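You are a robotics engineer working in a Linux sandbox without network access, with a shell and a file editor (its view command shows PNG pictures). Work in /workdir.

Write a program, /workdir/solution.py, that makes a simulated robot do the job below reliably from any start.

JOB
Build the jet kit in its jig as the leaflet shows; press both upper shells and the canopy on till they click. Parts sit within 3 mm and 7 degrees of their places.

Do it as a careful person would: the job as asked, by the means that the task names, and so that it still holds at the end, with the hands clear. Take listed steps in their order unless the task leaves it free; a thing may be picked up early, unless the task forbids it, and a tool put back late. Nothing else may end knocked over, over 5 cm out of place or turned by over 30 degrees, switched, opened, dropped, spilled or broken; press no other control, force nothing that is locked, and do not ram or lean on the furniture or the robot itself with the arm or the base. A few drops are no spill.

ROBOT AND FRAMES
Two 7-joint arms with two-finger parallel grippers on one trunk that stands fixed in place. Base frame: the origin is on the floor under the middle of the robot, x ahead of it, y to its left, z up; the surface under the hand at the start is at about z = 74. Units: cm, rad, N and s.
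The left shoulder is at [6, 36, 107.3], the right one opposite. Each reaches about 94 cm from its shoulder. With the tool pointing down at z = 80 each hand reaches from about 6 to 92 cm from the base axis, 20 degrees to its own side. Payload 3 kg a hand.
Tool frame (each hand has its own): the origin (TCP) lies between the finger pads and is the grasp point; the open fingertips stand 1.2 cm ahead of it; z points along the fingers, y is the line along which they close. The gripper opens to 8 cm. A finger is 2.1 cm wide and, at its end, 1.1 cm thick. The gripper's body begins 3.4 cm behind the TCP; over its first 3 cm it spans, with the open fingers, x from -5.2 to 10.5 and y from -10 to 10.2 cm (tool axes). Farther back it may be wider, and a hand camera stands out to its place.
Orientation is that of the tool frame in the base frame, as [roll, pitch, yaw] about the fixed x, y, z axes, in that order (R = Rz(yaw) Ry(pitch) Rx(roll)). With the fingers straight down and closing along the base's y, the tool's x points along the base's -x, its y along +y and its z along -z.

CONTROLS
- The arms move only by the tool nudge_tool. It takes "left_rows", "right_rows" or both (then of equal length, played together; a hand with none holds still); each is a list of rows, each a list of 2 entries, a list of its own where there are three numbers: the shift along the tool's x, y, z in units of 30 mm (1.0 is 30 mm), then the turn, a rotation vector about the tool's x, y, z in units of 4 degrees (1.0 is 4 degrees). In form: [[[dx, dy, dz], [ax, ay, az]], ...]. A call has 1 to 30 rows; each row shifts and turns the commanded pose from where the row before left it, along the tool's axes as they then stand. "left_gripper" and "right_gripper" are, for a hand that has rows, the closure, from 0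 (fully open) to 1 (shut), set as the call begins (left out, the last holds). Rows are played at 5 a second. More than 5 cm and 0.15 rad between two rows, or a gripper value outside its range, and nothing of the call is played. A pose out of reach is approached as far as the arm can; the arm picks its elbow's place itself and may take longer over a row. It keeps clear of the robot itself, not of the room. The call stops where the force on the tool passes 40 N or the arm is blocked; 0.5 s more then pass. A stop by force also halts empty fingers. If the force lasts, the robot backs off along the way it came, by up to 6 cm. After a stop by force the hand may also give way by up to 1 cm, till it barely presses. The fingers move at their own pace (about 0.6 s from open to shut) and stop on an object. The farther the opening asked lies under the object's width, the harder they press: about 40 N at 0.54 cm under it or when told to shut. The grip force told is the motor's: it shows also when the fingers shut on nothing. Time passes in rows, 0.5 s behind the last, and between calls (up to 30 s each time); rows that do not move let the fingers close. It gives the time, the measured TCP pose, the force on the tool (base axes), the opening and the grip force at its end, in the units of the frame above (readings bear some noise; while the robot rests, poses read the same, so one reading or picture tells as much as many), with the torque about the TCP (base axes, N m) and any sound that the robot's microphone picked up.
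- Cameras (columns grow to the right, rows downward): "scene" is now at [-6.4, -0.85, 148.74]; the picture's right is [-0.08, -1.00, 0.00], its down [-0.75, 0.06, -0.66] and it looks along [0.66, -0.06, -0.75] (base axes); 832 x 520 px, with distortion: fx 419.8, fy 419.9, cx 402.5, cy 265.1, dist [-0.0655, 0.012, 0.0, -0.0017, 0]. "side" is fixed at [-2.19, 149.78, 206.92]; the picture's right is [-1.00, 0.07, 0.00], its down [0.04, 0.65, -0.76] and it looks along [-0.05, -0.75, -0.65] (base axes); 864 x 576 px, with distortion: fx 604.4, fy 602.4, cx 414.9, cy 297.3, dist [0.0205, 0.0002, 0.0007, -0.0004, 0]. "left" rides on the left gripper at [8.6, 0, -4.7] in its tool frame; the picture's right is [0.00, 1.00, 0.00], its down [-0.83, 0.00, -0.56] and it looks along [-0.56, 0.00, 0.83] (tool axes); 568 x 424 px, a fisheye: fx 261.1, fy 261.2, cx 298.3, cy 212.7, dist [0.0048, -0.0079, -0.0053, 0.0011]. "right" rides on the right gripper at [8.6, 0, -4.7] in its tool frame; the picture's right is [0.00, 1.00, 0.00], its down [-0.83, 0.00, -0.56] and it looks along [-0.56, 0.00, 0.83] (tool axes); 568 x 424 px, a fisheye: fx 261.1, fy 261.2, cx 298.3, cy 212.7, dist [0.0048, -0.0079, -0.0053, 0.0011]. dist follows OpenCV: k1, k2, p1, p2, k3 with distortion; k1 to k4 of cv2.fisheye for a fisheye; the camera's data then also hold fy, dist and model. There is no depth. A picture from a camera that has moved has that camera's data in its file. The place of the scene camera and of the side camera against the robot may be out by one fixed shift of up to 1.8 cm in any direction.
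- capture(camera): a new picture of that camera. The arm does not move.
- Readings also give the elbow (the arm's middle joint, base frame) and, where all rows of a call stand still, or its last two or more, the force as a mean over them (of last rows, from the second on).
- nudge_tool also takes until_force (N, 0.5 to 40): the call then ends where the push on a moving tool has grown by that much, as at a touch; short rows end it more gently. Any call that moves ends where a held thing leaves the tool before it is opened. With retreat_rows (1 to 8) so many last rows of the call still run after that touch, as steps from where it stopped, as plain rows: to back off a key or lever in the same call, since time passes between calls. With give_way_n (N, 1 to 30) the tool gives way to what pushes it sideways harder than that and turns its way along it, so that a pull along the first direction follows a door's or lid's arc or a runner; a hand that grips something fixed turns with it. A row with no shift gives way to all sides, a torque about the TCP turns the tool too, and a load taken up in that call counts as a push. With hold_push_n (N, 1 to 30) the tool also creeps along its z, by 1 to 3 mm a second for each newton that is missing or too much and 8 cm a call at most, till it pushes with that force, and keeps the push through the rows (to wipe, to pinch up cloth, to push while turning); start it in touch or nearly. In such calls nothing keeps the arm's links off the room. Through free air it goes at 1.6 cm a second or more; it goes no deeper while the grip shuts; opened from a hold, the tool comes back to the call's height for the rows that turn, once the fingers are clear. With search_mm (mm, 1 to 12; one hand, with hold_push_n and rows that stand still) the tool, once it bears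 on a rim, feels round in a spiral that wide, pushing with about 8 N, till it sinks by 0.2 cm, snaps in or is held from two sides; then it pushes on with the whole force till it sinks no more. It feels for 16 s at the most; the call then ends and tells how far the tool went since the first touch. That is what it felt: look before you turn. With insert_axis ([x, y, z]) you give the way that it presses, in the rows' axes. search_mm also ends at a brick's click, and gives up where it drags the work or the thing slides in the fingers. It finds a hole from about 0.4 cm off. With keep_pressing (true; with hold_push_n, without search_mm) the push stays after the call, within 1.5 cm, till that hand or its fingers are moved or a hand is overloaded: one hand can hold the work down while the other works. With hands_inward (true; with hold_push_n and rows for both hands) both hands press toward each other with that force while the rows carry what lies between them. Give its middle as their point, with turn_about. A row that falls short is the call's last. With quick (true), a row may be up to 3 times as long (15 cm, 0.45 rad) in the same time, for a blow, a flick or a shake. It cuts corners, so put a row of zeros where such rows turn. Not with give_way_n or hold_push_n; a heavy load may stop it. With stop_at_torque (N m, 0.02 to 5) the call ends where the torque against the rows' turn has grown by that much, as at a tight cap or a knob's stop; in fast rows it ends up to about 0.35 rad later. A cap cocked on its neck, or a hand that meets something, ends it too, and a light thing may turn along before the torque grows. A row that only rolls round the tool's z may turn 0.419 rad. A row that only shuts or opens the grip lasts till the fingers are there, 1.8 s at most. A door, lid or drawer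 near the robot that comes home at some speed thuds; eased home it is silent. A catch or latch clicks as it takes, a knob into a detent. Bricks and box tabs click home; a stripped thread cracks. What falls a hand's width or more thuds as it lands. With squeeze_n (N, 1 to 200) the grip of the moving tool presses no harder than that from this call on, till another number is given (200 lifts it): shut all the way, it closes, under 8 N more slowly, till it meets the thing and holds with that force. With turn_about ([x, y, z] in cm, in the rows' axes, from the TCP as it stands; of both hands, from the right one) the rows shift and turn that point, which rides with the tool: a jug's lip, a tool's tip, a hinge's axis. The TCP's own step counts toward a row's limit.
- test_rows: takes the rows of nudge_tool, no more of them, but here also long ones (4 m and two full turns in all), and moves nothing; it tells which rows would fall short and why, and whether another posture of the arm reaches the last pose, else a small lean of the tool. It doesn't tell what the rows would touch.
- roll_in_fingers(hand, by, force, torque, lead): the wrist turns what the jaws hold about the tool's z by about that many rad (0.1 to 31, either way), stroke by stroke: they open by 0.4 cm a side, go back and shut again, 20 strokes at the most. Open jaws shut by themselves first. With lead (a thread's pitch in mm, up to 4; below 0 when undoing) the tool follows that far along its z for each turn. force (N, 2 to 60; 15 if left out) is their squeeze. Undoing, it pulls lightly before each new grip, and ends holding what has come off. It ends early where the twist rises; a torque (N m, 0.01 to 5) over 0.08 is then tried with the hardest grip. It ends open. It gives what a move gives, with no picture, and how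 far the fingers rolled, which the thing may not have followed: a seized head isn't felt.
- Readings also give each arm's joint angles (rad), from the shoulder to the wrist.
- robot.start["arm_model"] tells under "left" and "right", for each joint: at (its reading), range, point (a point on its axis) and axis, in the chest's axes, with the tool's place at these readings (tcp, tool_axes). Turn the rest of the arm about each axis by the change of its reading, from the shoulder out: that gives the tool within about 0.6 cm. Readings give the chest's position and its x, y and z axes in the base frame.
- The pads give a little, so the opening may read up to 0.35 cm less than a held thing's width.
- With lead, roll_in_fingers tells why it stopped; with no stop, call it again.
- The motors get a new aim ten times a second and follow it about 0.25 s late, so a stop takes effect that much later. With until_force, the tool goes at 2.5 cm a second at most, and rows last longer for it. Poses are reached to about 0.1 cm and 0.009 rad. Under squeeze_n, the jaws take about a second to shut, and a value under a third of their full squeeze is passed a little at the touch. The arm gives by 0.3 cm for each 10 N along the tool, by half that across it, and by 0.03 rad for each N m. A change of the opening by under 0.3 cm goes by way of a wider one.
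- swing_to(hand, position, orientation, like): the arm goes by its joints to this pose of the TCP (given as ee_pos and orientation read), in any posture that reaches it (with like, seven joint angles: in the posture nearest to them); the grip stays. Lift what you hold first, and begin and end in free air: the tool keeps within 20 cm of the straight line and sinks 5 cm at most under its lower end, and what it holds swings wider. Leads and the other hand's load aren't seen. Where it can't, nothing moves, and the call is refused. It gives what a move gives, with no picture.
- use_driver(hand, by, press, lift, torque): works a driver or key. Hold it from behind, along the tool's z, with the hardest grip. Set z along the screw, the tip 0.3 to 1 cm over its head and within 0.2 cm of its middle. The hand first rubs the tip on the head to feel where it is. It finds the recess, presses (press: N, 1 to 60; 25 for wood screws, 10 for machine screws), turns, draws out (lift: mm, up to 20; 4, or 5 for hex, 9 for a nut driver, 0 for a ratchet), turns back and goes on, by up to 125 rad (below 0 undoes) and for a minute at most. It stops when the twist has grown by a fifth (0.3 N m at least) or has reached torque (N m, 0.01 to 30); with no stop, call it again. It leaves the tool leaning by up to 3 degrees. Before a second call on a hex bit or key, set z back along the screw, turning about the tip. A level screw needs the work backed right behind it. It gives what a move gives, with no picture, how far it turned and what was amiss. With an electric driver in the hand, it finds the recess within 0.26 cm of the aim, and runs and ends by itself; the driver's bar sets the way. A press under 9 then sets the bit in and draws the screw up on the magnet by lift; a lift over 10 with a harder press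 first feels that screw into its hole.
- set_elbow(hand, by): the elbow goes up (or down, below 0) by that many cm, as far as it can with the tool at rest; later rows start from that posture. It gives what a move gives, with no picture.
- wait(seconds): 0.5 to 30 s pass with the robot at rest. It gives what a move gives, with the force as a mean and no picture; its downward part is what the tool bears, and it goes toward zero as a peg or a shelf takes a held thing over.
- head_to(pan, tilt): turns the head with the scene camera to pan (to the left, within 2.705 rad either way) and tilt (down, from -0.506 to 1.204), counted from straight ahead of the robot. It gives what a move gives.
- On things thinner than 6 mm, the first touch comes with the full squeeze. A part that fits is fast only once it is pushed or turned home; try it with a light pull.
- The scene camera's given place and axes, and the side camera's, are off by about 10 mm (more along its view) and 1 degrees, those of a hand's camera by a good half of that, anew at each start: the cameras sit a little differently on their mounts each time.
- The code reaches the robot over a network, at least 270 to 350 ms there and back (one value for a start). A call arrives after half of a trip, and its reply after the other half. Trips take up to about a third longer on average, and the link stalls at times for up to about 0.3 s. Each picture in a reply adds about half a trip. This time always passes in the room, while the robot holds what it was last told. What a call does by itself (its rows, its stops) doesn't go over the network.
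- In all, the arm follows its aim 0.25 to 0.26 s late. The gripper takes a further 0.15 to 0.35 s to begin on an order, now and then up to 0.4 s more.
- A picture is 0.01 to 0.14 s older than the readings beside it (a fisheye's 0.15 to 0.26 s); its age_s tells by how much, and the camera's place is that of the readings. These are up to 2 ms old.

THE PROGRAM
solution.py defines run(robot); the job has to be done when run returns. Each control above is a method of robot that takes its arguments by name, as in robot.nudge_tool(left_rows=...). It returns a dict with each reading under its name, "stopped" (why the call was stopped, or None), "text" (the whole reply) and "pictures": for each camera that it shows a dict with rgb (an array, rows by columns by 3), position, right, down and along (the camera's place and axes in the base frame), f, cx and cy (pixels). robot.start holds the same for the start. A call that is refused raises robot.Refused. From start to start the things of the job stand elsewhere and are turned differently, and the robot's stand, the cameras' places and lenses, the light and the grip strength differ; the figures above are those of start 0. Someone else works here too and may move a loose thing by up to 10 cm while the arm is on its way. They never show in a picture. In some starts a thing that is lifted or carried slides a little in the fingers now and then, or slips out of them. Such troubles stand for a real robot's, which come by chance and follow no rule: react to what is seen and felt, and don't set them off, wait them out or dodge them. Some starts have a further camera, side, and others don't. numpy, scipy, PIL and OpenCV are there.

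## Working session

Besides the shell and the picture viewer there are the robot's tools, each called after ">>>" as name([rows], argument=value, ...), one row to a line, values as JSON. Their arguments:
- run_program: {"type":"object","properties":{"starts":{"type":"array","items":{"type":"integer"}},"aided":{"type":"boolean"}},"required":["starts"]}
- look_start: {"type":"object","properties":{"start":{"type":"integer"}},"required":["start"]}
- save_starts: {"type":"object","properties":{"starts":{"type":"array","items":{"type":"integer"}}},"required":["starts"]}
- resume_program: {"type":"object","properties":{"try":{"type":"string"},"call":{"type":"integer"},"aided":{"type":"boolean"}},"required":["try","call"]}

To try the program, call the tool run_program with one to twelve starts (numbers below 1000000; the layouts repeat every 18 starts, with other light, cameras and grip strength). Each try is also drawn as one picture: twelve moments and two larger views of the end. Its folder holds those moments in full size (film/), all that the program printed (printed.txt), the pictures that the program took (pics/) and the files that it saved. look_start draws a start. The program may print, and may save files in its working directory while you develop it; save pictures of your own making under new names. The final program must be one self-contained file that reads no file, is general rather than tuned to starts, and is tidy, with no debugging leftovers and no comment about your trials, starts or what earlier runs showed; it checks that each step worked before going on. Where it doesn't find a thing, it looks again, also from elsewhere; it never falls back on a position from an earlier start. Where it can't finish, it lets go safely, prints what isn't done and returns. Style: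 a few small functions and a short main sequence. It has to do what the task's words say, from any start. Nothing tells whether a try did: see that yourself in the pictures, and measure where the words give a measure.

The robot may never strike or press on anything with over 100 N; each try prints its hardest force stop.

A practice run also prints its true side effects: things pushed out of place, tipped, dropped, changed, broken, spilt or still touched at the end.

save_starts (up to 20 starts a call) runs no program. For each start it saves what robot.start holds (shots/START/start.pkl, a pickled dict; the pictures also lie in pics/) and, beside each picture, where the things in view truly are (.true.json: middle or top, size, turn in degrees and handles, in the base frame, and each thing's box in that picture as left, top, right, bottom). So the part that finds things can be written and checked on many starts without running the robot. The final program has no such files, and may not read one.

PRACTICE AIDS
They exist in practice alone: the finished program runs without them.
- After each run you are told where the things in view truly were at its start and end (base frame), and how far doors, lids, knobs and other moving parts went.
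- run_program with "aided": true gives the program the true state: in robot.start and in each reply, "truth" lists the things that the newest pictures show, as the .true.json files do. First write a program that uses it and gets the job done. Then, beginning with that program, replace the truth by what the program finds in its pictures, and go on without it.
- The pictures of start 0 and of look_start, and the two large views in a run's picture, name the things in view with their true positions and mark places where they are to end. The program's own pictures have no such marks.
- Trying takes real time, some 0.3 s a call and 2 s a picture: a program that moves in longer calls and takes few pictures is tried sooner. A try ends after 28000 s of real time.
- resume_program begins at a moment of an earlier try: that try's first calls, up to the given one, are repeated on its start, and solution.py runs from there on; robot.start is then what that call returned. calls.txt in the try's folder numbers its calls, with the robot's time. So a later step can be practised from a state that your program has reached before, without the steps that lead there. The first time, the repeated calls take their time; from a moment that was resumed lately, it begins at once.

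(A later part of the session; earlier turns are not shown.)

```bash
cd /workdir; cat src/i_look.py; cat dev/debug.py
```

```text
# ---------------------------------------------------------------- looking

PRESENT = .22
WHOLE_BENCH = np.array([(-58, -21), (62, 27.0)])


def glimpse_mat(bench):
    """A first idea of where the mat is, from the head's camera."""
    for arm in bench.arms:
        bench.park(arm)
    for pan, tilt in ((0, .85), (.3, .85), (-.3, .85), (0, 1.1), (0, .6)):
        bench.robot.head_to(pan=pan, tilt=tilt)
        mat = mat_outline([Picture(bench.robot.capture(camera="scene")["pictures"]["scene"])], bench.mat, .4)
        if mat is not None:
            return mat
    raise Trouble("the cutting mat is not in sight")


def fly_over(bench, arm, height=23):
    """Pictures of an arm's half of the bench, with the camera turned differently for each."""
    columns, way = ((-44, -27, -10), -1) if arm.side == "left" else ((41, 24, 7), 1)
    spots = [(x, y, 0) for y, order in ((-15, 1), (0, -1), (15, 1)) for x in columns[::order]]
    return [picture for count, spot in enumerate(moved(bench.table, spots))
            for picture in bench.view(arm, spot + height * UP, spot, way * (26 * count - 30))]


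def on_grid(grid, rough):
    """The mat's frame from a frame on any crossing of its grid and a rough idea of it."""
    lines = (moved(inv(grid), rough[:3, 3])[:2] + GRID_CROSSING) / GRID_PITCH
    return grid @ pose((*lines.round() * GRID_PITCH - GRID_CROSSING, 0))


def survey(bench):
    """Calibrate the hand cameras, and find the mat, the hull and the parts."""
    bench.mat = bench.table = glimpse_mat(bench)
    pictures = []
    for arm in bench.arms:
        own = fly_over(bench, arm)
        grid, pictures = calibrate(arm, own, bench.mat), pictures + own
    rough = mat_outline(pictures, bench.mat, .3)
    bench.mat = bench.table = bench.fixtures.where = on_grid(grid, bench.mat if rough is None else rough)
    bench.hull.where = refine(SHAPES["hull"], bench.mat, nearest(pictures, bench.mat[:3, 3], 6), (.2, .2, .02, .1, .1, 1))[0]
    for kind, places in CRADLES.items():
        for thing, at in zip([thing for thing in bench.parts if thing.kind == kind], places):
            thing.where = bench.mat @ pose(at)
    sweep = Sweep(pictures, bench.mat, WHOLE_BENCH)
    for thing in sorted(bench.parts, key=lambda thing: -thing.shape.radius):
        if thing.where is None:
            match = find(bench, thing, sweep)
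            note("found", thing.kind, match)
            thing.where = match.where if match.quality > PRESENT else None


def find(bench, thing, sweep, *ruled_out):
    """The best match for a part in a sweep, away from other things and from points that are ruled out."""
    taken = np.vstack([moved(bench.table, SURROUNDINGS), *(other.cloud for other in bench.known(thing)), *ruled_out])
    return search(thing.kind, sweep, moved(inv(bench.mat), taken), lambda point: bench.in_the_way(point, thing))


def follow_mat(bench, pictures):
    """Take up a small shift of the mat from the grid in some pictures."""
    grid = bench.mat @ pose((*GRID_CROSSING, 0))
    for _ in range(2):
        marks = [grid_marks(picture, grid) for picture in pictures]
        for spread in (12, 6, 3, 1.5, .7):
            axis, place, pixel, slope = grid_equations(pictures, marks, grid)
            if min(np.bincount(axis, minlength=2)) < 30:
                return
            step = grid_step(axis, place, pixel, slope[:, 6:], spread)[0]
            grid = grid @ twist([*step[:2], 0, 0, 0, step[2]])
    bench.shift_mat(grid @ pose((*-GRID_CROSSING, 0)))


def cradle_under(bench, kind, where):
    """The point of the cradle that holds a part in a pose, or None."""
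    return next((at for at in moved(bench.mat, CRADLES.get(kind, np.zeros((0, 3)))) if norm(at - where[:3, 3]) < .6), None)


def rested(bench, kind, where, pictures, others):
    """A measured pose made level where the part plainly lies flat on the ground or in its cradle."""
    shape, centre = SHAPES[kind], moved(where, SHAPES[kind].centre)
    if kind in ROUND and abs(where[2, 0]) < .7:
        where = where @ pose(axes=turn(x=-np.degrees(np.arctan2(where[2, 1], where[2, 2]))))
    rest = max(rests(kind), key=lambda rest: rest[2, :3] @ where[2, :3])
    tilt = Rotation.align_vectors([UP], [where[:3, :3] @ rest[2, :3]])[0]
    level = pose(centre, tilt.as_matrix()) @ pose(-centre) @ where
    cradle = cradle_under(bench, kind, where)
    rise = bench.ground(centre) - moved(level, shape.corners)[:, 2].min() if cradle is None else cradle[2] - level[2, 3]
    if tilt.magnitude() * shape.radius > .2 + .01 * shape.radius or abs(rise) > .25:
        return where
    return refine(shape, shifted(level, rise * UP), pictures, (.2, .2, .005, .05, .05, 3), reaches=(3, 2), others=others)[0]


def askew(shape, where):
    """Poses near one, as of a part that has caught on a rim."""
    middle, tilt = pose(shape.centre), min(.25, .8 / shape.radius)
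    return [where @ middle @ twist(np.r_[.55 * side + .25 * UP, lean * np.cross(UP, side)]) @ inv(middle)
            for side in np.vstack([np.eye(3)[:2], -np.eye(3)[:2]]) for lean in (-tilt, tilt)]


def close_look(bench, thing, guess):
    """The pose of a loose part that may lie near a guess, from close by; None if it is not there."""
    thing.where, centre = guess, moved(guess, thing.shape.centre)
    pictures = bench.views_of(centre, max(12, 1.7 * thing.shape.radius))
    others, on_jet = bench.in_the_way(centre, thing), bench.on_jet(guess, thing.shape)
    match = best_of(matched(thing.kind, where, pictures, bench.mat, others=others)
                    for where in [guess] + askew(thing.shape, guess) * on_jet)
    if pictures and (thing.kind not in CRADLES or match.quality < PRESENT):
        patch = moved(inv(bench.mat), centre)[:2] + [[-1.5], [1.5]]
        match = best_of([match, find(bench, thing, Sweep(pictures, bench.mat, patch, thing.shape.radius + 2))])
    note("close", thing.kind, match)
    enough = PRESENT if cradle_under(bench, thing.kind, match.where) is None else .65 * PRESENT
    return rested(bench, thing.kind, match.where, pictures, others) if match.quality > enough else None


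def guesses(bench, thing):
    """Where a part may be: where it was last, then what a look round that spot and over the whole bench suggests."""
    last, tried = thing.where, []
    if last is not None:
        yield last
    for reach in (13, None, None) if last is not None else (None, None):
        thing.where = None
        if reach:
            centre = np.r_[moved(last, thing.shape.centre)[:2], bench.mat[2, 3]]
            pictures, patch = bench.views_of(centre, 21, 4), moved(inv(bench.mat), centre)[:2] + [[-reach], [reach]]
        else:
            pictures, patch = [p for arm in bench.arms for p in fly_over(bench, arm, 21 + len(tried))], WHOLE_BENCH
        sweep = Sweep(pictures, bench.mat, patch)
        for _ in range(2):
            match = find(bench, thing, sweep, *tried)
            note("wide", thing.kind, match)
            if match.quality < .7 * PRESENT:
                break
            yield match.where
            tried.append(moved(match.where, thing.shape.cloud))


def locate(bench, thing):
    """Measure a loose part, wherever it has got to."""
    for guess in guesses(bench, thing):
        thing.where = close_look(bench, thing, guess)
        if thing.where is not None:
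            return
    raise Trouble(f"the {thing.kind} is nowhere to be seen")


def review(bench, point):
    """Look round a point, and find anew the loose parts that were near it and are not there any more."""
    pictures = bench.views_of(point, 21, 4)
    for thing in bench.loose():
        if norm((thing.centre - point)[:2]) < 17:
            match = matched(thing.kind, thing.where, pictures, bench.mat, others=bench.in_the_way(thing.centre, thing))
            note("review", thing.kind, match, apart(thing.kind, thing.where, match.where))
            if match.quality < .8 * PRESENT or norm(moved(match.where, thing.shape.centre) - thing.centre) > .4:
                locate(bench, thing)


def take_imprint(bench, arm):
    """See that the fingers have closed on the part as planned, and note how it looks between them."""
    thing, picture = arm.load, arm.picture()
    imprint = Imprint(thing.shape, picture.tool @ arm.held, picture)
    note("held", thing.kind, imprint.support, likeness(thing.shape, imprint.seen, [picture], bench.mat), difference(arm.held, inv(picture.tool) @ imprint.seen))
    if imprint.support * likeness(thing.shape, imprint.seen, [picture], bench.mat) < .3 * PRESENT:
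        raise Trouble(f"the {thing.kind} does not sit in the fingers as it should")
    arm.imprint = imprint


def track_held(arm, picture):
    """Take up a slide of the held part in the fingers, if its imprint fits clearly better elsewhere."""
    def fitted(slide, spread, reaches):
        guess = picture.tool @ twist(slide) @ arm.held
        where, support = refine(arm.imprint, guess, [picture], spread, picture.tool[:3, :3], reaches)
        return Match(inv(picture.tool) @ where, support - .12 * apart(arm.load.kind, inv(picture.tool) @ where, arm.held))
    still = fitted(np.zeros(6), (.01, .01, .01, .1, .1, .1), (2,))
    slides = itertools.product(np.arange(-.8, .9, .4), [0], (-.4, 0, .4, .8), [0], np.arange(-.3, .4, .15), [0])
    slid = best_of(fitted(np.array(slide), (.2, .06, .2, 2, 5, 2), (5, 2)) for slide in slides if still.quality < .65)
    note("track", arm.load.kind, len(arm.imprint.edges), still, slid, difference(arm.held, slid.where) if slid.quality else "")
    if slid.quality > 1.4 * still.quality + .05:
        arm.held = slid.where
    arm.load.where = picture.tool @ arm.held


def measure_fitted(bench, thing, pictures, play):
    """Refine the pose of the hull, or of a part that sits level on it, by about so much."""
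    spread = (play, play, .005, .05, .05, 20 * play / thing.shape.radius + .2)
    thing.where = refine(thing.shape, thing.where, pictures, spread, bench.mat[:3, :3], (7, 4, 2) if play > .09 else (3, 2),
                         bench.in_the_way(thing.centre, thing))[0]


def is_home(bench, step, where):
    """Whether a pose of a part is that of a step, well within the tolerance."""
    place = bench.place(step)
    where = min((where @ same for same in symmetries(step.kind)), key=lambda where: norm(where - place))
    middle = pose(SHAPES[step.kind].centre)
    error = difference(place @ middle, where @ middle)
    note("misfit", step.kind, error)
    aside, angle = (.45, 8) if step.depth > .8 else (.28, 6)
    return (norm(error[:3]) < aside and -error[:3] @ step.way < min(.22, .55 * step.depth)
            and np.degrees(norm(error[4:] if step.kind in ROUND else error[3:])) < angle)


def seen_home(bench, thing, step, pictures):
    """Whether pictures show a part in the place of a step rather than caught beside it; updates its pose."""
    place, others = bench.place(step), bench.in_the_way(bench.place(step)[:3, 3], thing)
    proud = [place @ pose(-np.array(step.way) * out) for out in np.arange(.4, step.depth + .4, .5)]
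    seated = matched(thing.kind, place, pictures, bench.mat, (.2, .2, .15, 2, 2, 3), others)
    rival = best_of(matched(thing.kind, where, pictures, bench.mat, others=others) for where in proud + askew(thing.shape, place))
    note("sits", thing.kind, seated, rival, difference(place, rival.where))
    match = seated if seated.quality > .87 * rival.quality else rival
    thing.where = match.where
    return is_home(bench, step, match.where) and match.quality > .5 * PRESENT


def look_at_jet(bench, point, height):
    """Pictures of a point on the jet from several sides; the mat and the hull are measured anew in them."""
    for last in (False, False, True):
        pictures = bench.views_of(point, height)
        follow_mat(bench, pictures)
        body = next((thing for thing in bench.parts if thing.kind == "rear shell" and thing.step), bench.hull)
        seen = refine(body.shape, body.where, pictures, (.2, .15, .1, .7, .5, 1), bench.mat[:3, :3], others=bench.in_the_way(point, body))
        hull = seen[0] @ inv(body.where) @ bench.hull.where
        if last or (hull - bench.mat)[2, 3] < .35:
            break
        note("riding", difference(bench.mat, hull), seen[1])
        reseat_hull(bench, hull)
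    measure_fitted(bench, bench.hull, pictures, .1)
    return pictures


def sight_spar(bench, step):
    """Measure how the bare end of the spar stands, since the spar has some play in the hull."""
    spar = bench.host(step)
    pictures = look_at_jet(bench, moved(bench.place(step), -2.5 * np.array(step.way)), 11)
    before = spar.where
    spar.where = refine(spar.shape, spar.where, pictures, (.08, .03, .005, 1.5, .05, 1), bench.mat[:3, :3], (4, 2),
                        bench.in_the_way(spar.centre, spar))[0]
    note("spar", difference(before, spar.where), difference(bench.hull.where @ pose((5.39, 0, 2.62)), spar.where))


def inspect(bench, thing, step):
    """Look closely at a part that was let go in its place, and tell whether it sits there; a click has told already."""
    pictures = look_at_jet(bench, moved(bench.place(step), thing.shape.centre), max(12, 1.5 * thing.shape.radius))
    if step.host not in ("hull", "spar"):
        measure_fitted(bench, bench.host(step), pictures, .08)
    if not seen_home(bench, thing, step, pictures) and not step.clicks:
        return False
    if step.way[2]:
        thing.where = bench.place(step)
        measure_fitted(bench, thing, pictures, .15)
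    return True


# ---- development only
import pickle, time, os
np.set_printoptions(precision=2, suppress=True, linewidth=200)
DBG = dict(calls=0, pics=0, truth=None, bench=None, t=0)
def fmt(x):
    if isinstance(x, Match): return f"q{x.quality:.2f}"
    if isinstance(x, Plan):
        a, g = x.stations()[:2]; f = lambda T: f"{np.degrees(np.arccos(-T[2,2])):.0f}"
        return f"{x.arm.side} w{x.grip.width:.1f} tcp{x.grip.tool[:3,3]} lean{f(a)}/{f(g)} c{x.cost:.1f} from{moved(inv(DBG['bench'].mat),x.start[:3,3]).round(1)}"
    if isinstance(x, np.ndarray) and x.shape == (6,): return "[" + " ".join(f"{v:.2f}" for v in x[:3]) + "|" + " ".join(f"{v:.1f}" for v in np.degrees(x[3:])) + "]"
    if isinstance(x, np.ndarray) and x.shape == (3,): return "(" + " ".join(f"{v:.1f}" for v in x) + ")"
    if isinstance(x, float): return f"{x:.2f}"
    return str(x)
_print = print
def note(*a):
    with open('notes.txt', 'a') as f: _print(f"{DBG['calls']}", *map(fmt, a), file=f)
def print(*a): note('!!', *a); _print(*a, flush=True)
SKIP = ()
class Spy:
    def __init__(s, r): s.r = r; s.start = r.start; s.Refused = r.Refused
    def __getattr__(s, n):
        f = getattr(s.r, n)
        def g(**k):
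            r = f(**k); DBG['calls'] += 1
            if n == 'capture': DBG['pics'] += 1
            if r.get('truth'): DBG['truth'] = r['truth']
            t = r['text']
            if n != 'capture':
                sd = [s for s in ('left', 'right') if s + '_rows' in k or k.get('hand') == s] or ['left']; s_ = sd[0]
                with open('replies.txt', 'a') as o: _print(DBG['calls'], r.get('time_s'), n[:5], s_[0], len(k.get(s_ + '_rows', [])), {a: (round(b, 2) if isinstance(b, float) else b) for a, b in k.items() if isinstance(b, (int, float))}, r.get(s_ + '_ee_pos'), r.get(s_ + '_mean force') or r.get(s_ + '_force'), r.get(s_ + '_moment'), r.get(s_ + '_finger_gap'), '|', ' '.join(l for l in t.splitlines() if not l.startswith(('left_', 'right_', 'left joints allow', 'right joints allow', 'stops so far', 'chest', 'head pan', 'time_s', 'truth')))[:260], file=o)
            if 'heard' in t: note('HEARD', [l for l in t.splitlines() if 'heard' in l])
            if 'out of reach' in t: note('SHORT', [l for l in t.splitlines() if 'out of reach' in l][0][-110:])
            if r.get('stopped') and 'until_force' not in k: note('STOP', n, r['stopped'], t.split('time_s')[0][:300])
            return r
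        return g
def freeze(b):
    arms = [{k: v for k, v in vars(a).items() if k not in ('robot', 'load', 'plan', 'imprint')} for a in b.arms]
    th = lambda t: (t.kind, t.where, LEAFLET.index(t.step) if t.step else None)
    return dict(arms=arms, mat=b.mat, table=b.table, things=[th(t) for t in [b.fixtures, b.hull, *b.parts]], calls=DBG['calls'], sounds=list(b.sounds), extra=dict(pulled=b.pulled))
def thaw(robot, d):
    b = _Bench.__new__(_Bench); b.robot = robot; b.arms = []; b.doubt = None; b.sounds = list(d.get('sounds', []))
    for a in d['arms']:
        o = Arm.__new__(Arm); o.__dict__.update(dict(mishaps=[]) | a, robot=robot, sounds=b.sounds, load=None, plan=None, imprint=None); b.arms.append(o)
    b.mat, b.table = d['mat'], d['table']; vars(b).update(d.get('extra', dict(pulled=False)))
    b.fixtures, b.hull, *b.parts = [Thing(k, w, None if i is None else LEAFLET[i]) for k, w, i in d['things']]
    DBG['calls'] = d['calls']
    for a in b.arms: a.play([STILL] * 2); a.aim = a.tool
    return b
_fit, _survey, _run, _Bench, _sits, _picture = fit, survey, run, Bench, inspect, Arm.picture
TRUE = {'nose ballast': 'ballast', 'cockpit tub': 'tub', 'ejection seat': 'seat', 'air intake': 'intake', 'spar carrier': 'spar', 'jet engine': 'engine',
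        'exhaust nozzle': 'nozzle', 'tail fin': 'fin', 'starboard kit wing': 'starboard wing', 'port kit wing': 'port wing'}
def true_offset(thing, where=None):
    where = thing.where if where is None else where
    c = moved(where, (thing.shape.corners.min(0) + thing.shape.corners.max(0)) / 2)
    T = [t for t in DBG['truth'] or [] if TRUE.get(t['name'], t['name']) == thing.kind]
    if not T: return ''
    t = min(T, key=lambda t: norm(np.array(t['centre']) - c))
    dy = (t['yaw'] - np.degrees(np.arctan2(where[1, 0], where[0, 0])) + 180) % 360 - 180
    return f"TRUE{where[:3,:3].T @ (np.array(t['centre']) - c)} dyaw{dy:.0f} tilt{t['tilt']}/{np.degrees(np.arccos(min(1, where[2,2]))):.0f}"
def picture(arm):
    p = _picture(arm); b = DBG['bench']
    pickle.dump(dict(pic={k: v for k, v in vars(p).items() if k not in ('arm',)}, side=arm.side, state=freeze(b), held=arm.held, truth=DBG['truth'], load=arm.load and b.parts.index(arm.load)), open(f"p{DBG['calls']:04d}.pkl", 'wb'))
    if arm.load and DBG['truth']: note('  inhand', true_offset(arm.load, p.tool @ arm.held))
    return p
Arm.picture = picture
def inspect(b, thing, step):
    ok = _sits(b, thing, step); note('=>', 'OK' if ok else 'NOT', step.kind, true_offset(thing, b.place(step)), f"cpu{time.process_time():.0f} real{time.time()-DBG['t']:.0f}"); return ok
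_locate = locate
def locate(b, thing):
    _locate(b, thing); note('  located', true_offset(thing))
def fit(b, step):
    i = LEAFLET.index(step)
    if any(t.step is step for t in b.parts): return
    if i >= STOP_AT: raise Trouble('dev stop')
    if i in SKIP: return
    pickle.dump(freeze(b), open(f's{i:02d}.pkl', 'wb')); note('---', i, step.kind); _fit(b, step)
def survey(b):
    if RESUME: return
    _survey(b); note('mat', b.mat[:3, 3].round(2).tolist(), difference(b.mat, b.hull.where), 'missing', [t.kind for t in b.parts if t.where is None])
def run(robot):
    global Bench
    DBG['t'] = time.time(); robot = Spy(robot)
    b = DBG['bench'] = thaw(robot, pickle.load(open(RESUME, 'rb'))) if RESUME else _Bench(robot)
    Bench = lambda r: b
    try: _run(robot)
    finally: note('end', f"rss{__import__('resource').getrusage(0).ru_maxrss//1024} pics{DBG['pics']} cpu{time.process_time():.0f} real{time.time()-DBG['t']:.0f}")
```

```bash
cd /workdir; cat src/k_act.py src/m_main.py
```

```text
# ---------------------------------------------------------------- handling parts

def widest_opening(bench, thing, tool, width, plays):
    """The widest of some openings for which the fingers have room."""
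    cloud = bench.obstacles(thing)
    rooms = [bench.room(tool, hand_boxes(width, width + play), cloud, .35) for play in plays]
    play = next((play for play, room in zip(plays, rooms) if room > max(rooms[-1] - .03, .02)), plays[-1])
    return min(width + play, FULL_OPENING)


def grasp(bench, thing, plan):
    """Bring the open fingers round a thing and close them on it."""
    arm, width, tool = plan.arm, plan.grip.width, plan.start @ plan.grip.tool
    opening = widest_opening(bench, thing, tool, width, (2, 1.5, 1.1, LEAST_PLAY))
    depth = FINGERTIP - moved(inv(tool), thing.cloud[norm(thing.cloud - tool[:3, 3], axis=1) < 4])[:, 2].min() + .5
    bench.travel(arm, tool @ pose((0, 0, -depth - 1.5)), opening=opening)
    arm.home_in(tool @ pose((0, 0, -depth)))
    if arm.feel(tool[:3, 2] * depth, 5, .3) and (tool - arm.tool)[:3, 3] @ tool[:3, 2] > .25:
        raise Trouble(f"the fingers met something on their way round the {thing.kind}")
    if not arm.stopped:
        arm.home_in(tool)
    arm.set_fingers(0, squeeze_n=SQUEEZE)
    note("gap", thing.kind, round(arm.gap - width, 2), arm.force, difference(tool, arm.tool))
    if not max(width - (1 if thing.kind == "canopy" else .5), .12) < arm.gap < width + .3:
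        arm.set_fingers(opening)
        raise Trouble(f"the fingers did not close on the {thing.kind}")


def pick(bench, thing, plan):
    """Take a part up."""
    arm = plan.arm
    grasp(bench, thing, plan)
    error = difference(plan.start @ plan.grip.tool, arm.tool) * (1, 0, 1, 0, 1, 0)
    arm.load, arm.held, arm.plan, arm.imprint = thing, inv(plan.grip.tool @ twist(error)), plan, None
    take_imprint(bench, arm)
    offset = (plan.goal - plan.start)[:3, 3]
    if arm.feel(plan.stroke + offset if norm(offset) < norm(plan.stroke) else 3 * UP, 10, .5) or not still_holds(arm):
        raise Trouble(f"the {thing.kind} did not come up")


def still_holds(arm):
    return arm.gap > max(arm.plan.grip.width - 1.1, .4 * arm.plan.grip.width)


def release(bench, arm):
    """Open the fingers as far as there is room, and draw the hand clear."""
    thing, width = arm.load, arm.gap
    thing.where, arm.load = arm.tool @ arm.held, None
    opening = widest_opening(bench, thing, arm.tool, width + .1, (1.4, .9, .6, .35))
    if opening < width + .5:
        arm.play([STILL] * 8, opening, give_way_n=1)
        arm.aim = arm.tool
    else:
        arm.set_fingers(opening)
    raised = shifted(arm.aim, 1.2 * UP)
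    arm.follow(between(arm.aim, raised, 3) + between(raised, raised @ pose((0, 0, -3)), 3))


def put_down(bench, arm, goal):
    """Carry the held part to a pose, lower it till it touches, and let it go."""
    bench.travel(arm, shifted(goal, 1.2 * UP) @ inv(arm.held))
    if not arm.feel(-2 * UP, 2, .12):
        raise Trouble(f"the {arm.load.kind} found nothing to stand on")
    release(bench, arm)


def rub(arm, centre, way, size, heading, force=4):
    """Press along a way and rub in a loop beside a point, so that a part that stands on a rim slips in."""
    axis, off = way @ arm.tool[:3, :3], moved(inv(arm.tool), centre)
    first = Rotation.from_rotvec(heading * axis).apply(unit(np.cross(axis, (.6, .8, 0) if abs(axis[2]) > .5 else (0, 0, 1))))
    turns = np.linspace(0, np.pi, 11)[1:, None]
    arm.lean(way, force, off - axis * (off @ axis) + size * (np.sin(2 * turns) * first + np.sin(turns) * np.cross(axis, first)))


def ease_in(arm, step, place, size):
    """Feel the held part into its place; a shell or the canopy is pressed till it clicks. True once it is home."""
    way, goal, heard = place[:3, :3] @ step.way, place @ inv(arm.held), len(arm.sounds)
    stride, beyond = (.12, .5) if step.way[2] else (.06, .25)

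    def short():
        return (goal - arm.tool)[:3, 3] @ way

    def pushed_home():
        arm.feel(way * max(short() + beyond, stride), 3, stride)
        note("touch", step.kind, difference(place, arm.tool @ arm.held), arm.force)
        if step.clicks and short() < .33 and "snap" not in arm.sounds[heard:]:
            arm.feel(way * .9, 12, .1)
            note("press", step.kind, difference(place, arm.tool @ arm.held), arm.force)
        if not still_holds(arm):
            raise Trouble(f"the {step.kind} slipped out of the fingers")
        return "snap" in arm.sounds[heard:] and short() < .33 if step.clicks else short() < min(.15, .45 * step.depth)

    def settled_home():
        arm.lean(way, 4, np.zeros((7, 3)), give_way_n=1)
        note("settle", difference(place, arm.tool @ arm.held), arm.force)
        return pushed_home()

    arm.home_in(shifted(goal, -way * (step.depth + .3)), arm.load.shape.radius)
    for count, heading in enumerate(np.radians((0, 180, 90, 270)) + 9 * size):
        if pushed_home() or settled_home():
            return True
        if step.way[2] or short() > step.depth - .8:
            rub(arm, goal[:3, 3], way, size + .03 * (count + 1), heading)
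            note("rub", difference(place, arm.tool @ arm.held), arm.force)
    return pushed_home() or settled_home()


def insert(bench, plan, step):
    """Carry the held part to its place, put it in and let go; if it will not go in, the place is measured anew."""
    arm = plan.arm
    bench.travel(arm, shifted(plan.goal, plan.stroke + .5 * UP) @ inv(arm.held))
    for count, size in enumerate((.1, .2)):
        picture = arm.picture()
        track_held(arm, picture)
        if count:
            before = bench.place(step)
            measure_fitted(bench, bench.host(step), [picture], .15)
            note("host", difference(before, bench.place(step)))
        if ease_in(arm, step, bench.place(step), size):
            return release(bench, arm)
        arm.glide(shifted(arm.aim, unit(plan.stroke) * norm(plan.stroke + (plan.goal - arm.tool @ arm.held)[:3, 3])), .4)
    raise Trouble(f"the {step.kind} does not go in")


def press(bench, thing, size):
    """Press a shell or the canopy down with shut fingers, rubbing in a loop of some size."""
    above = thing.where @ pose(PRESS_POINTS[thing.kind]) @ pose((0, 0, FINGERTIP + 1))
    arm, tool = bench.easiest([above @ pose(axes=turn(z=yaw) @ FINGERS_DOWN) for yaw in range(0, 360, 90)], 0)
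    bench.travel(arm, tool, opening=0)
    arm.home_in(tool)
    arm.feel(-1.6 * UP, 10, .08)
    note("pressed", thing.kind, difference(tool, arm.tool), bench.sounds)
    if size:
        rub(arm, tool[:3, 3], -UP, size, 0, 8)
    arm.glide(shifted(arm.aim, 3 * UP), 1)


def press_latches(bench):
    """Press the fitted shells and canopy till, going by the snaps and pops heard, all of them are latched."""
    things = [thing for thing in bench.parts if thing.step and thing.step.clicks]
    for size in (0, .12, .25):
        heard = len(bench.sounds)
        for thing in things:
            press(bench, thing, size)
        if "pop" not in bench.sounds[heard:] and bench.sounds.count("snap") - bench.sounds.count("pop") >= len(things):
            break
    else:
        print("A shell or the canopy was not heard to click in again.")
    bench.sounds[:] = ["snap"] * len(things)


def grasp_hull(bench, where, point, width):
    """Grip the hull from above at one of its points; gives the arm."""
    arm, tool = bench.easiest([where @ pose(point, turn(z=yaw) @ FINGERS_DOWN) for yaw in (0, 180)], width + LEAST_PLAY)
    grasp(bench, bench.hull, Plan(arm, Grip(inv(where) @ tool, width, 0), where, where, UP))
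    return arm


def release_hull(arm):
    arm.set_fingers(arm.gap + 1.5)
    arm.glide(shifted(arm.aim, 3.5 * UP), 1)


def reseat_hull(bench, where):
    """Take a hull that has ridden up on the jig by its nose and set it back in."""
    print("The hull has ridden up on the jig.")
    bench.carry_jet(where)
    arm = grasp_hull(bench, where, HULL_NOSE, HULL_NOSE_WIDTH)
    seated = bench.mat @ inv(where) @ arm.tool
    for target in (shifted(seated, UP * (arm.tool - seated)[2, 3]), seated):
        arm.glide(target, .15, until_force=6)
    release_hull(arm)
    bench.carry_jet(bench.mat)


def put_back(bench, arm):
    """Lay the held part down where it came from or, if that was on the jet, in an open place."""
    thing, start = arm.load, arm.plan.start
    places = open_places(bench, thing, arm.plan.goal, rests(thing.kind)[0]) if bench.on_jet(start, thing.shape) else [start]
    boxes, cloud = hand_boxes(arm.gap, arm.gap + .4), bench.obstacles(thing)
    tools = [place @ inv(arm.held) for place in places]
    put_down(bench, arm, next((place for place, tool, strain in zip(places, tools, arm.postures(tools)[1])
                               if strain < np.inf and bench.room(tool, boxes, cloud, .3) > .05), start))


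def recover(bench):
    """After a mishap: put back what a hand still holds, note where a lost part fell, and take the hands away."""
    for arm in bench.arms:
        arm.play([STILL] * 2)
        low = arm.tool[2, 3] < bench.mat[2, 3] + 12
        if low or arm.load:
            bench.doubt = arm.tool[:3, 3] * (1, 1, 0) + bench.mat[2, 3] * UP
            arm.mishaps.append(arm.tool)
        if arm.load and arm.imprint and still_holds(arm):
            try:
                put_back(bench, arm)
            except Trouble as trouble:
                print(f"Letting go here: {trouble}.")
                arm.feel(-12 * UP, 3, .3)
        if arm.load:
            thing, arm.load = arm.load, None
            thing.where = arm.tool @ arm.held
            if not bench.on_jet(thing.where, thing.shape):
                thing.where = shifted(thing.where, UP * (bench.ground(thing.centre) - thing.cloud[:, 2].min()))
        if low:
            arm.set_fingers(min(arm.gap + .8, FULL_OPENING))
            arm.glide(arm.aim @ pose((0, 0, -4)), 1)
        bench.park(arm)


# ---------------------------------------------------------------- making room

def move(bench, thing, plan):
    pick(bench, thing, plan)
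    put_down(bench, plan.arm, plan.goal)


def set_aside(bench, thing):
    """Move a loose part to an open place on the mat; False if no hand can."""
    locate(bench, thing)
    plan = interim_plan(bench, thing, thing.where, next(step for step in LEAFLET if step.kind == thing.kind))
    note("aside", thing.kind, plan)
    if plan:
        move(bench, thing, plan)
    return bool(plan)


def lying_under(bench, step):
    """The loose parts that lie under the place of a part that stands out from the hull."""
    outline = KDTree(moved(bench.place(step), SHAPES[step.kind].cloud)[:, :2])
    return [thing for thing in bench.loose() if thing.kind != step.kind and not bench.on_jet(thing.where, thing.shape)
            and outline.query(thing.cloud[:, :2])[0].min() < .4 and thing.cloud[:, 2].max() > bench.mat[2, 3] + DECK - .5]


def jet_is_far(bench):
    """Whether the far wing would be beyond the reach of an upright hand."""
    step = next(step for step in LEAFLET if step.kind == "starboard wing")
    spot = moved(bench.place(step) @ pose(-np.array(step.way) * (step.depth + 1)), PINCHES[step.kind][0].middle)
    return min(norm((spot - arm.shoulder)[:2]) for arm in bench.arms) > 84.5


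def drag_mat(bench, arm, distance):
    """Slide the mat along its y axis with a hand that has a hold on it, and measure where it has got to."""
    begun = arm.tool
    arm.feel(bench.mat[:3, 1] * distance, 30, .5)
    bench.shift_mat(shifted(bench.mat, (arm.tool - begun)[:3, 3] * (1, 1, 0)))
    note("dragged", difference(begun, arm.tool), arm.force)


def pull_mat(bench):
    """Draw the mat nearer by the hull's empty spar socket, once the parts in its way lie on it."""
    if bench.pulled or any(thing.step for thing in bench.parts if thing.kind == "spar"):
        raise Trouble("no grip takes the part to its place")
    swept = np.array([MAT_CORNERS[0] - (.5, MAT_PULL), (MAT_CORNERS[1, 0] + .5, MAT_CORNERS[0, 1] + MAT_PULL)])
    for thing in bench.loose():
        if not bench.rides_on_mat(thing) and within(swept, moved(inv(bench.mat), thing.cloud)).any():
            if not set_aside(bench, thing):
                raise Trouble(f"the {thing.kind} lies in the mat's way")
    look_at_jet(bench, moved(bench.hull.where, SPAR_SOCKET), 13)
    arm = grasp_hull(bench, bench.hull.where, SPAR_SOCKET, SPAR_SOCKET_WIDTH)
    drag_mat(bench, arm, -MAT_PULL)
    release_hull(arm)
    look_at_jet(bench, moved(bench.hull.where, SPAR_SOCKET), 22)
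    bench.pulled = norm((bench.mat - bench.table)[:3, 3]) > .7 * MAT_PULL


def push_mat_back(bench):
    """Slide the mat back to where it lay, with two fingertips against its near edge."""
    for _ in range(3):
        distance = -moved(inv(bench.table), bench.mat[:3, 3])[1]
        if distance < 1:
            return
        beside = (5, MAT_CORNERS[0, 1] - 2.2, FINGERTIP + .35 - MAT_THICKNESS)
        arm, tool = bench.easiest([bench.mat @ pose(beside, turn(x=5) @ turn(z=yaw) @ FINGERS_DOWN) for yaw in (-90, 90)], FULL_OPENING)
        bench.travel(arm, shifted(tool, 6 * UP), opening=FULL_OPENING)
        if not arm.feel(-6 * UP, 4, .5) and arm.feel(2 * bench.mat[:3, 1], 3):
            drag_mat(bench, arm, distance)
        arm.glide(shifted(arm.aim, -1.5 * bench.mat[:3, 1]), 1)
        arm.glide(shifted(arm.aim, 7 * UP), 2)
        look_at_jet(bench, moved(bench.hull.where, SPAR_SOCKET), 24)
    print("The mat is not quite back in its place.")


# ---------------------------------------------------------------- the job

def attempt(bench, thing, step):
    """One move toward fitting a part; True once it is seen to sit in its place."""
    if bench.doubt is not None:
        point, bench.doubt = bench.doubt, None
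        review(bench, point)
    if "pop" in bench.sounds:
        press_latches(bench)
    if step.kind == "tailplane" and not bench.pulled and jet_is_far(bench):
        pull_mat(bench)
    for other in lying_under(bench, step):
        if not set_aside(bench, other):
            pull_mat(bench)
            return False
    if step.host == "spar":
        sight_spar(bench, step)
    locate(bench, thing)
    if not step.clicks and is_home(bench, step, thing.where):
        return True
    plan = fitting_plan(bench, thing, thing.where, step)
    if plan:
        note("plan", plan)
        pick(bench, thing, plan)
        insert(bench, plan, step)
        return inspect(bench, thing, step)
    plan = interim_plan(bench, thing, thing.where, step)
    note("via", plan)
    if plan:
        move(bench, thing, plan)
    else:
        pull_mat(bench)
    return False


def fit(bench, step):
    """Fit the part of a step; of like parts, the one that lies nearest to its place."""
    if any(thing.step is step for thing in bench.parts):
        return
    spare = [thing for thing in bench.parts if thing.kind == step.kind and not thing.step]
    thing = min(spare, key=lambda thing: np.inf if thing.where is None else norm(thing.centre - bench.place(step)[:3, 3]))
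    for _ in range(8):
        try:
            if attempt(bench, thing, step):
                thing.step = step
                for arm in bench.arms:
                    arm.mishaps.clear()
                return
        except Trouble as trouble:
            if thing.where is None:
                raise
            print(f"The {step.kind} needs another try: {trouble}.")
            recover(bench)
    raise Trouble(f"the {step.kind} could not be fitted")


def audit(bench, steps):
    """Look over the jet and count the parts of some steps that no longer sit right as loose; True if all do."""
    pictures = [picture for x in (-6, 13) for picture in look_at_jet(bench, moved(bench.hull.where, (x, 0, 4)), 16)]
    shaken = [thing for thing in bench.parts
              if thing.step in steps and not thing.step.clicks and not seen_home(bench, thing, thing.step, pictures)]
    for thing in shaken:
        print(f"The {thing.kind} needs a closer look.")
        thing.step = None
    return not shaken


def build(bench, steps):
    for _ in range(2):
        for step in steps:
            fit(bench, step)
        press_latches(bench)
        if audit(bench, steps):
            return
    for step in steps:
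        fit(bench, step)


def run(robot):
    bench = Bench(robot)
    try:
        survey(bench)
        build(bench, INSIDE)
        build(bench, OUTSIDE)
        print("The jet is built.")
    except Trouble as trouble:
        missing = [thing.kind for thing in bench.parts if not thing.step]
        print(f"Stopped: {trouble}. Not fitted: {', '.join(missing) or 'nothing'}.")
    push_mat_back(bench)
    for arm in bench.arms:
        bench.park(arm)
```

```bash
cd /workdir; cat lg; ./lg 034_start81 | grep -n -A70 -- '--- 11 rear' | cut -c1-200
```

```text
#!/bin/bash
# lg run from to
for d in runs/$1*; do f=$d/notes.txt; [ -f $f ] || f=$d/printed.txt
awk -v a=${2:-0} -v b=${3:-99999} '$1 ~ /^[0-9]+$/ {n=$1} n>=a && n<=b' $f | grep -v -E "${4:-misfit|^[0-9]+ (close|found)|located $|inhand $}" | cut -c1-125; done
193:766 --- 11 rear shell
194-804 wide rear shell q0.24
195-810 wide rear shell q0.09
196-850 wide rear shell q0.13
197-850 !! Stopped: the rear shell is nowhere to be seen. Not fitted: rear shell, fin, fin, canopy, nozzle, nozzle, nose cone, st
198-854 dragged [5.76 -0.02 0.57|-0.1 -0.1 -0.5] (-1.4 -1.4 1.2)
199-866 dragged [3.57 -0.04 0.36|-0.1 -0.3 -0.2] (-6.5 -0.1 -0.2)
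200-876 end rss599 pics247 cpu301 real2164
```

```bash
cd /workdir; for s in 73 74 77 81 82 83 85 86; do echo "== $s"; grep -h -E '!!|gap (rear|canopy|front)|plan.*(w2\.[0-9]|w3\.[0-9]).*xx' runs/034_start$s/notes.txt | cut -c1-150; done; cat dev/lab.py | head -90; cat dev/v.py
```

```text
== 73
357 gap canopy -0.23 (0.4 0.3 0.3) [-0.08 -0.02 -0.02|0.0 -0.1 -0.1]
403 gap rear shell -0.29 (-0.4 0.0 -1.1) [0.01 0.02 0.00|-0.0 0.2 -0.0]
477 gap rear shell -0.23 (0.5 -0.3 -0.1) [-0.01 0.04 0.03|0.0 -0.3 0.0]
550 gap front shell -0.15 (0.8 0.3 -0.1) [0.08 0.04 0.08|0.3 -0.2 0.1]
586 gap rear shell -0.27 (-0.3 0.1 0.4) [0.01 0.02 0.00|0.4 0.0 -0.1]
708 gap canopy -0.21 (-0.1 -0.1 -0.1) [0.14 0.01 -0.03|0.1 -0.2 -0.1]
1013 !! Stopped: the left hand cannot get to its place. Not fitted: nothing.
== 74
184 !! The seat needs another try: the right hand did not get through.
292 !! Stopped: the seat is nowhere to be seen. Not fitted: seat, intake, intake, engine, engine, tailplane, spar, front shell, rear shell, fin, fin, 
== 77
61 !! The tub needs another try: the fingers did not close on the tub.
139 !! The ballast needs another try: the ballast does not sit in the fingers as it should.
431 gap rear shell -0.26 (0.7 -0.4 -1.4) [-0.02 0.01 0.00|-0.1 -0.0 0.2]
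491 gap rear shell -0.26 (0.0 -0.6 -1.1) [0.01 -0.02 -0.02|0.0 -0.1 0.0]
554 gap front shell -0.10 (0.4 0.3 0.0) [-0.01 0.11 0.06|0.1 -0.3 0.1]
587 gap rear shell -0.30 (-0.1 -0.1 -0.1) [0.01 0.05 -0.04|0.2 0.0 0.1]
689 gap canopy -0.20 (-0.2 0.0 0.4) [0.01 0.05 -0.02|0.1 -0.1 0.1]
965 !! The jet is built.
== 81
398 gap rear shell -2.17 (-1.1 0.1 1.0) [-0.00 -0.14 -0.51|0.3 0.1 -0.3]
399 !! The tailplane needs another try: the fingers did not close on the rear shell.
433 gap rear shell -2.19 (1.1 0.7 2.3) [0.12 0.08 -0.52|-0.3 0.2 0.2]
434 !! The tailplane needs another try: the fingers did not close on the rear shell.
467 gap rear shell -0.35 (-0.3 0.3 -0.8) [-0.01 -0.01 0.05|0.1 -0.0 0.1]
548 gap rear shell -0.28 (-0.6 0.2 -0.7) [-0.05 0.08 -0.00|0.1 0.2 0.4]
551 !! The spar needs another try: the left hand did not get through.
661 !! The spar needs another try: the rear shell is nowhere to be seen.
738 gap front shell -0.10 (0.3 1.1 0.7) [-0.00 0.05 0.02|-0.0 -0.0 0.2]
850 !! Stopped: the rear shell is nowhere to be seen. Not fitted: rear shell, fin, fin, canopy, nozzle, nozzle, nose cone, starboard wing, port wing.
== 82
142 !! The seat needs another try: the right hand cannot get to its place.
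447 gap rear shell -0.26 (-0.1 -0.7 -0.5) [0.00 -0.04 0.01|0.3 0.2 0.1]
517 gap front shell -0.08 (-0.6 -0.1 0.5) [-0.02 -0.01 0.02|0.2 0.2 -0.2]
560 gap rear shell -0.28 (0.4 -0.1 -0.5) [0.02 -0.02 0.03|-0.0 -0.2 -0.2]
679 gap canopy -0.19 (-0.1 0.1 0.2) [0.03 0.00 0.01|-0.2 0.5 0.3]
990 !! The jet is built.
== 83
377 gap rear shell -0.35 (0.9 -0.1 0.6) [0.07 0.10 -0.02|-0.0 0.1 -0.0]
491 gap front shell -0.12 (-0.1 0.0 0.0) [-0.03 0.02 0.04|0.1 -0.0 -0.0]
522 gap rear shell -0.31 (-0.7 0.7 -0.2) [-0.04 0.04 0.00|0.2 -0.1 0.0]
525 !! The rear shell needs another try: the left hand did not get through.
564 gap rear shell -0.27 (0.5 -0.2 -0.4) [0.05 0.04 0.05|0.0 -0.0 -0.0]
591 gap rear shell -0.24 (-1.1 -0.4 -0.1) [0.07 0.05 0.03|-0.2 -0.2 0.0]
713 gap canopy -0.19 (-0.2 0.2 0.2) [-0.04 0.06 0.01|0.3 -0.1 0.2]
1014 !! The jet is built.
== 85
115 !! The ballast needs another try: the ballast did not come up.
411 gap rear shell -0.24 (-0.6 -0.6 0.0) [-0.05 0.02 0.07|-0.1 -0.0 0.1]
519 gap front shell -0.10 (0.5 -0.1 0.1) [0.03 -0.04 -0.01|-0.1 0.2 0.0]
561 gap rear shell -0.26 (1.4 -0.4 -0.6) [-0.01 0.01 -0.01|-0.1 0.2 -0.2]
695 gap canopy -0.66 (0.1 0.0 6.3) [-0.09 0.01 -0.16|0.4 0.0 -0.3]
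698 !! The canopy needs another try: the right hand did not get through.
745 !! The canopy needs another try: the fingers met something on their way round the canopy.
775 gap canopy -0.64 (0.0 0.4 2.3) [0.03 -0.08 -0.15|0.1 -0.2 -0.2]
778 !! The canopy needs another try: the left hand did not get through.
825 !! The canopy needs another try: the fingers met something on their way round the canopy.
854 gap canopy 0.00 (-0.1 -0.6 -0.7) [-0.02 -0.02 0.00|0.0 -0.1 0.3]
909 !! The canopy needs another try: the canopy does not go in.
952 gap canopy 0.16 (-0.5 -0.1 0.7) [-0.04 0.10 -0.03|0.2 -0.0 0.1]
1003 !! The canopy needs another try: the canopy does not go in.
1042 gap canopy 0.17 (0.1 0.8 0.0) [0.03 -0.03 0.01|0.1 -0.2 -0.1]
1093 !! The canopy needs another try: the canopy does not go in.
1137 gap canopy 0.01 (0.4 0.1 0.0) [-0.02 0.04 0.05|-0.1 -0.0 0.3]
1188 !! The canopy needs another try: the canopy does not go in.
1199 !! Stopped: the canopy could not be fitted. Not fitted: canopy, nozzle, nozzle, nose cone, starboard wing, port wing.
== 86
105 !! The ballast needs another try: the ballast does not sit in the fingers as it should.
200 !! The seat needs another try: the seat does not sit in the fingers as it should.
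452 gap rear shell -0.26 (0.0 0.6 0.4) [0.01 0.04 0.00|-0.1 -0.1 -0.2]
508 gap rear shell -0.26 (-0.6 0.3 -0.2) [0.01 0.07 -0.05|-0.4 -0.0 -0.1]
572 gap front shell -0.11 (0.3 -0.3 -0.4) [-0.00 -0.00 0.03|-0.2 0.2 0.1]
608 gap rear shell -0.22 (0.3 0.1 0.6) [0.04 -0.02 0.00|-0.0 -0.0 0.0]
772 gap canopy -0.18 (0.0 0.5 0.1) [0.06 -0.01 0.00|0.0 -0.0 -0.1]
1103 !! The jet is built.
import sys,glob,pickle,time,json,os
sys.path.insert(0,'/workdir/dev')
for _f in sorted(glob.glob('/workdir/src/[a-y]_*.py')): exec(compile(open(_f).read(),_f,'exec'))
def note(*a): pass
from geo import show,grid,ruler,bright
np.set_printoptions(precision=2,suppress=True,linewidth=170)
def obj(cls,d):
    o=cls.__new__(cls); o.__dict__.update(d); return o
def load(run):
    d=pickle.load(open(glob.glob(f'/workdir/runs/{run}*/log.pkl')[0],'rb')); d['arms']=A={a['side']:obj(Arm,a) for a in d['arms']}
    d['pics']=[obj(Picture,dict(p,arm=A[p['arm']])) for p in d['pics']]; d['scene']=obj(Picture,d['scene']); return d
def mosaic(pics,mat,x0,x1,y0,y1,res,z=0,pw=12):
    xs,ys=np.arange(x0,x1,1/res),np.arange(y0,y1,1/res); acc=0;W=1e-30
    for p in pics:
        v,s=p.plan_view(mat,xs,ys,z); e=moved(inv(mat),p.eye); w=s*(1+((xs[:,None]-e[0])**2+(ys-e[1])**2)/e[2]**2)**-pw
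        acc=acc+v*w[...,None]; W=W+w
    return np.ascontiguousarray((acc/W[...,None]).astype(np.uint8).transpose(1,0,2)[::-1])
NAME={'nose ballast':'ballast','cockpit tub':'tub','ejection seat':'seat','air intake':'intake','spar carrier':'spar','tailplane':'tailplane'}
def crop(p,c,w,res,T=None,shape=None,others=None,gamma=.75):
    c=np.array(c,float); d=unit(c-p.eye); ex=unit(np.cross(p.camera[:3,1],d)); ey=np.cross(d,ex); F=pose(c,np.c_[ey,ex,-d]); g=(np.arange(int(w*res))+.5)/res-w/2
    im=np.ascontiguousarray(bright(cv2.remap(p.rgb,p.project(moved(F,lattice(g,g,[0])[:,:,0])),None,cv2.INTER_CUBIC),gamma))
    if T is not None:
        X=moved(T,shape.visible_edges(T,p,NOTHING if others is None else others)[0])-p.eye; Y=X*(norm(c-p.eye)/(X@d))[:,None]
        for u,v in zip((Y@ex+w/2)*res-.5,(Y@ey+w/2)*res-.5):
            if 0<=u<len(im)-1 and 0<=v<len(im)-1: im[int(v):int(v)+2,int(u):int(u)+2]=(255,0,255)
    return im
def rpy(T): return Rotation.from_matrix(T[:3,:3]).as_euler('xyz',degrees=True)
def true_pose(t):
    s=SHAPES[NAME[t['name']]]; R=turn(z=t['yaw']); return pose(np.array(t['centre'])-R@((s.corners.min(0)+s.corners.max(0))/2),R)
def groups(d):
    G={}
    for p in d['pics']:
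        if p.tag!='s': G.setdefault(id(p.tag),(p.tag,[]))[1].append(p)
    return list(G.values())
RUNS=(18,19,21,22,24,25,27,28,31,35)
def old(p):
    C=p.camera; return dict(rgb=p.rgb,position=C[:3,3],right=C[:3,0],down=C[:3,1],along=C[:3,2],f=p.focal[0],fy=p.focal[1],cx=p.centre[0],cy=p.centre[1],dist=p.dist,model='fisheye',gap=p.gap)
def multifit(build,par,inst,dof=(0,1,5),its=2,step=.15):
    """inst: [(T,pics)]; joint fit of the dimensions over all instances"""
    import mesh as M
    names=list(par); par=dict(par); inst=[[T,[old(p) for p in P]] for T,P in inst]; dof=list(dof); k=len(dof)
    for R in (4,3,2,2)[-its-1:]:
        me=M.Mesh(build(**par),step); dP=[me.pts(np.vstack([v for v,f in build(**{**par,n:par[n]+.01})]))-me.P for n in names]; rows=[]
        for j,(T,L) in enumerate(inst):
            for p in L:
                i,sil=me.visible(moved(inv(T),p['position'])); X=moved(T,me.P[i]); ok=M.free(p,M.proj(p,X)); i=i[ok];X=X[ok]
                if len(i)<3: continue
                uv,n,g,d,G,sc=M.profiles(p,X,me.T[i]@T[:3,:3].T,R); gl=g@T[:3,:3]; J=np.zeros((len(i),len(names)+k*len(inst)))
                J[:,:len(names)]=np.stack([(gl*q[i]).sum(1)*100 for q in dP],1); J[:,len(names)+k*j:][:,:k]=np.c_[gl,np.cross(me.P[i],gl)][:,dof]
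                rows.append((J,*M.peaks(G,d),np.minimum(sc*me.len[i]/3,1)))
        J,D,S,w=map(np.concatenate,zip(*rows)); x,H,sup=M.solve(J,D,S,w,np.eye(J.shape[1])*100,np.geomspace(R*.45,.6,8))
        for n,v in zip(names,x): par[n]+=v
        for j,it in enumerate(inst): e=np.zeros(6); e[dof]=x[len(names)+k*j:][:k]; it[0]=it[0]@twist(e)
    sd=np.sqrt(np.diag(inv(H+np.eye(len(H))))); print(len(inst),'sup %.2f'%sup,', '.join(f'{n}={par[n]:.2f}'+('?' if s>.015 else '') for n,s in zip(names,sd)))
    return par,[T for T,_ in inst]
LAID=[('engine',(11.17,-11,1.0)),('engine',(20.97,-11,1.0)),('nozzle',(27.84,-12.47,1.1)),('nozzle',(33.64,-12.47,1.1)),('fin',(41.28,-8.15,0)),('fin',(41.28,-12.95,0)),('starboard wing',(39.83,.5,1.74)),('port wing',(29.83,13,1.74)),('nose cone',(-15.5,-13.03,1.72)),('hull',(0,0,0))]
def exact(d):
    m=d['mat']; return pose((round((m[0,3]-.5)/5)*5+.5,round(m[1,3]/5)*5,75),turn(z=-90))
def nearby(P,c,r=19): return [p for p in P if norm((p.eye-c)[:2])<r and p.shows(p.project(np.array([c])))[0]]
def hull_pose(d):
    P=[p for p in d['pics'] if p.tag=='s']; return exact(d)
def laid_cloud(): return np.vstack([moved(pose(a),SHAPES[k].cloud) for k,a in LAID]+[SHAPES['fixtures'].cloud])
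def best_views(P,c,n=4):
    Q=[p for p in P if p.shows(p.project(np.array([c])))[0]]; return sorted(Q,key=lambda p:norm(p.eye-c))[:n]
class Fake:
    def __init__(s,n): s.start=pickle.load(open(f'/workdir/shots/{n%18}/start.pkl','rb'))
OFFS={0:(0,0),1:(10,10),2:(-5,-5),3:(-15,5),4:(-10,15),5:(-5,5),6:(0,10),7:(-10,0),8:(0,10),9:(10,0),10:(-20,10),11:(0,0),12:(-10,5),13:(-20,15),14:(10,10),15:(-15,5),16:(0,10),17:(10,0)}
def fake_bench(n,found):
    b=Bench(Fake(n)); dx,dy=OFFS[n%18]; b.mat=b.table=pose((65.5+dx,dy,75),turn(z=-90)); b.fixtures.where=b.hull.where=b.mat
    found=list(found)+[(k,b.mat@pose(a)) for k,A in CRADLES.items() for a in A if k!='hull' and k not in [f[0] for f in found]]
    for k,w in found: next(t for t in b.parts if t.kind==k and t.where is None).where=w
    return b
def describe(b,p):
    a,g=p.stations()[:2]; f=lambda T:f'{np.degrees(np.arccos(-T[2,2])):.0f}'; cl=None
    return f"{p.arm.side[0]} w{p.grip.width:.1f} c{p.grip.cost:.1f} lean{f(a)}/{f(g)}"
def loadp(f):
    d=pickle.load(open(f,'rb')); s=d['state']; b=Bench.__new__(Bench); b.pulled=False; b.arms=[obj(Arm,dict(dict(mishaps=[]),**a,load=None)) for a in s['arms']]; b.mat,b.table=s['mat'],s['table']
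    b.fixtures,b.hull,*b.parts=[Thing(k,w,None if i is None else LEAFLET[i]) for k,w,i in s['things']]
    for k,v in s.get('extra',{}).items(): setattr(b,k,v)
    a=next(a for a in b.arms if a.side==d['side']); a.load=None if d['load'] is None else b.parts[d['load']]
    p=obj(Picture,dict(d['pic'],arm=a)); p.bench=b; p.truth=d.get('truth'); p.n=int(f[-8:-4]); return p
def pics(run,a=0,z=99999): return [loadp(f) for f in sorted(glob.glob(f'/workdir/runs/{run}*/p[0-9]*.pkl')) if a<=int(f[-8:-4])<=z]
def loads(run,i):
    s=pickle.load(open(glob.glob(f'/workdir/runs/{run}*/s{i:02d}.pkl')[0],'rb')); b=Bench.__new__(Bench); b.pulled=False; b.arms=[obj(Arm,dict(dict(mishaps=[]),**a,load=None)) for a in s['arms']]; b.mat,b.table=s['mat'],s['table']
    b.fixtures,b.hull,*b.parts=[Thing(k,w,None if i is None else LEAFLET[i]) for k,w,i in s['things']]
    for k,v in s.get('extra',{}).items(): setattr(b,k,v)
    return b
exec(open('/workdir/dev/lab.py').read())
r,a,z=sys.argv[1],int(sys.argv[2]),int(sys.argv[3])
fs=[f for f in sorted(glob.glob(f'/workdir/runs/{r}*/p[0-9]*.pkl')) if a<=int(f[-8:-4])<=z]
fs=[fs[i] for i in np.unique(np.linspace(0,len(fs)-1,int(sys.argv[4]) if len(sys.argv)>4 else 6).astype(int))]
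ims=[]
for f in fs:
    im=np.ascontiguousarray(bright(pickle.load(open(f,'rb'))['pic']['rgb'][:330,60:540],.8)); cv2.putText(im,f[-8:-4],(5,20),0,.7,(255,255,0),2); ims.append(im)
while len(ims)%3: ims.append(0*ims[0])
show('a',np.vstack([np.hstack(ims[i:i+3]) for i in range(0,len(ims),3)]))
```

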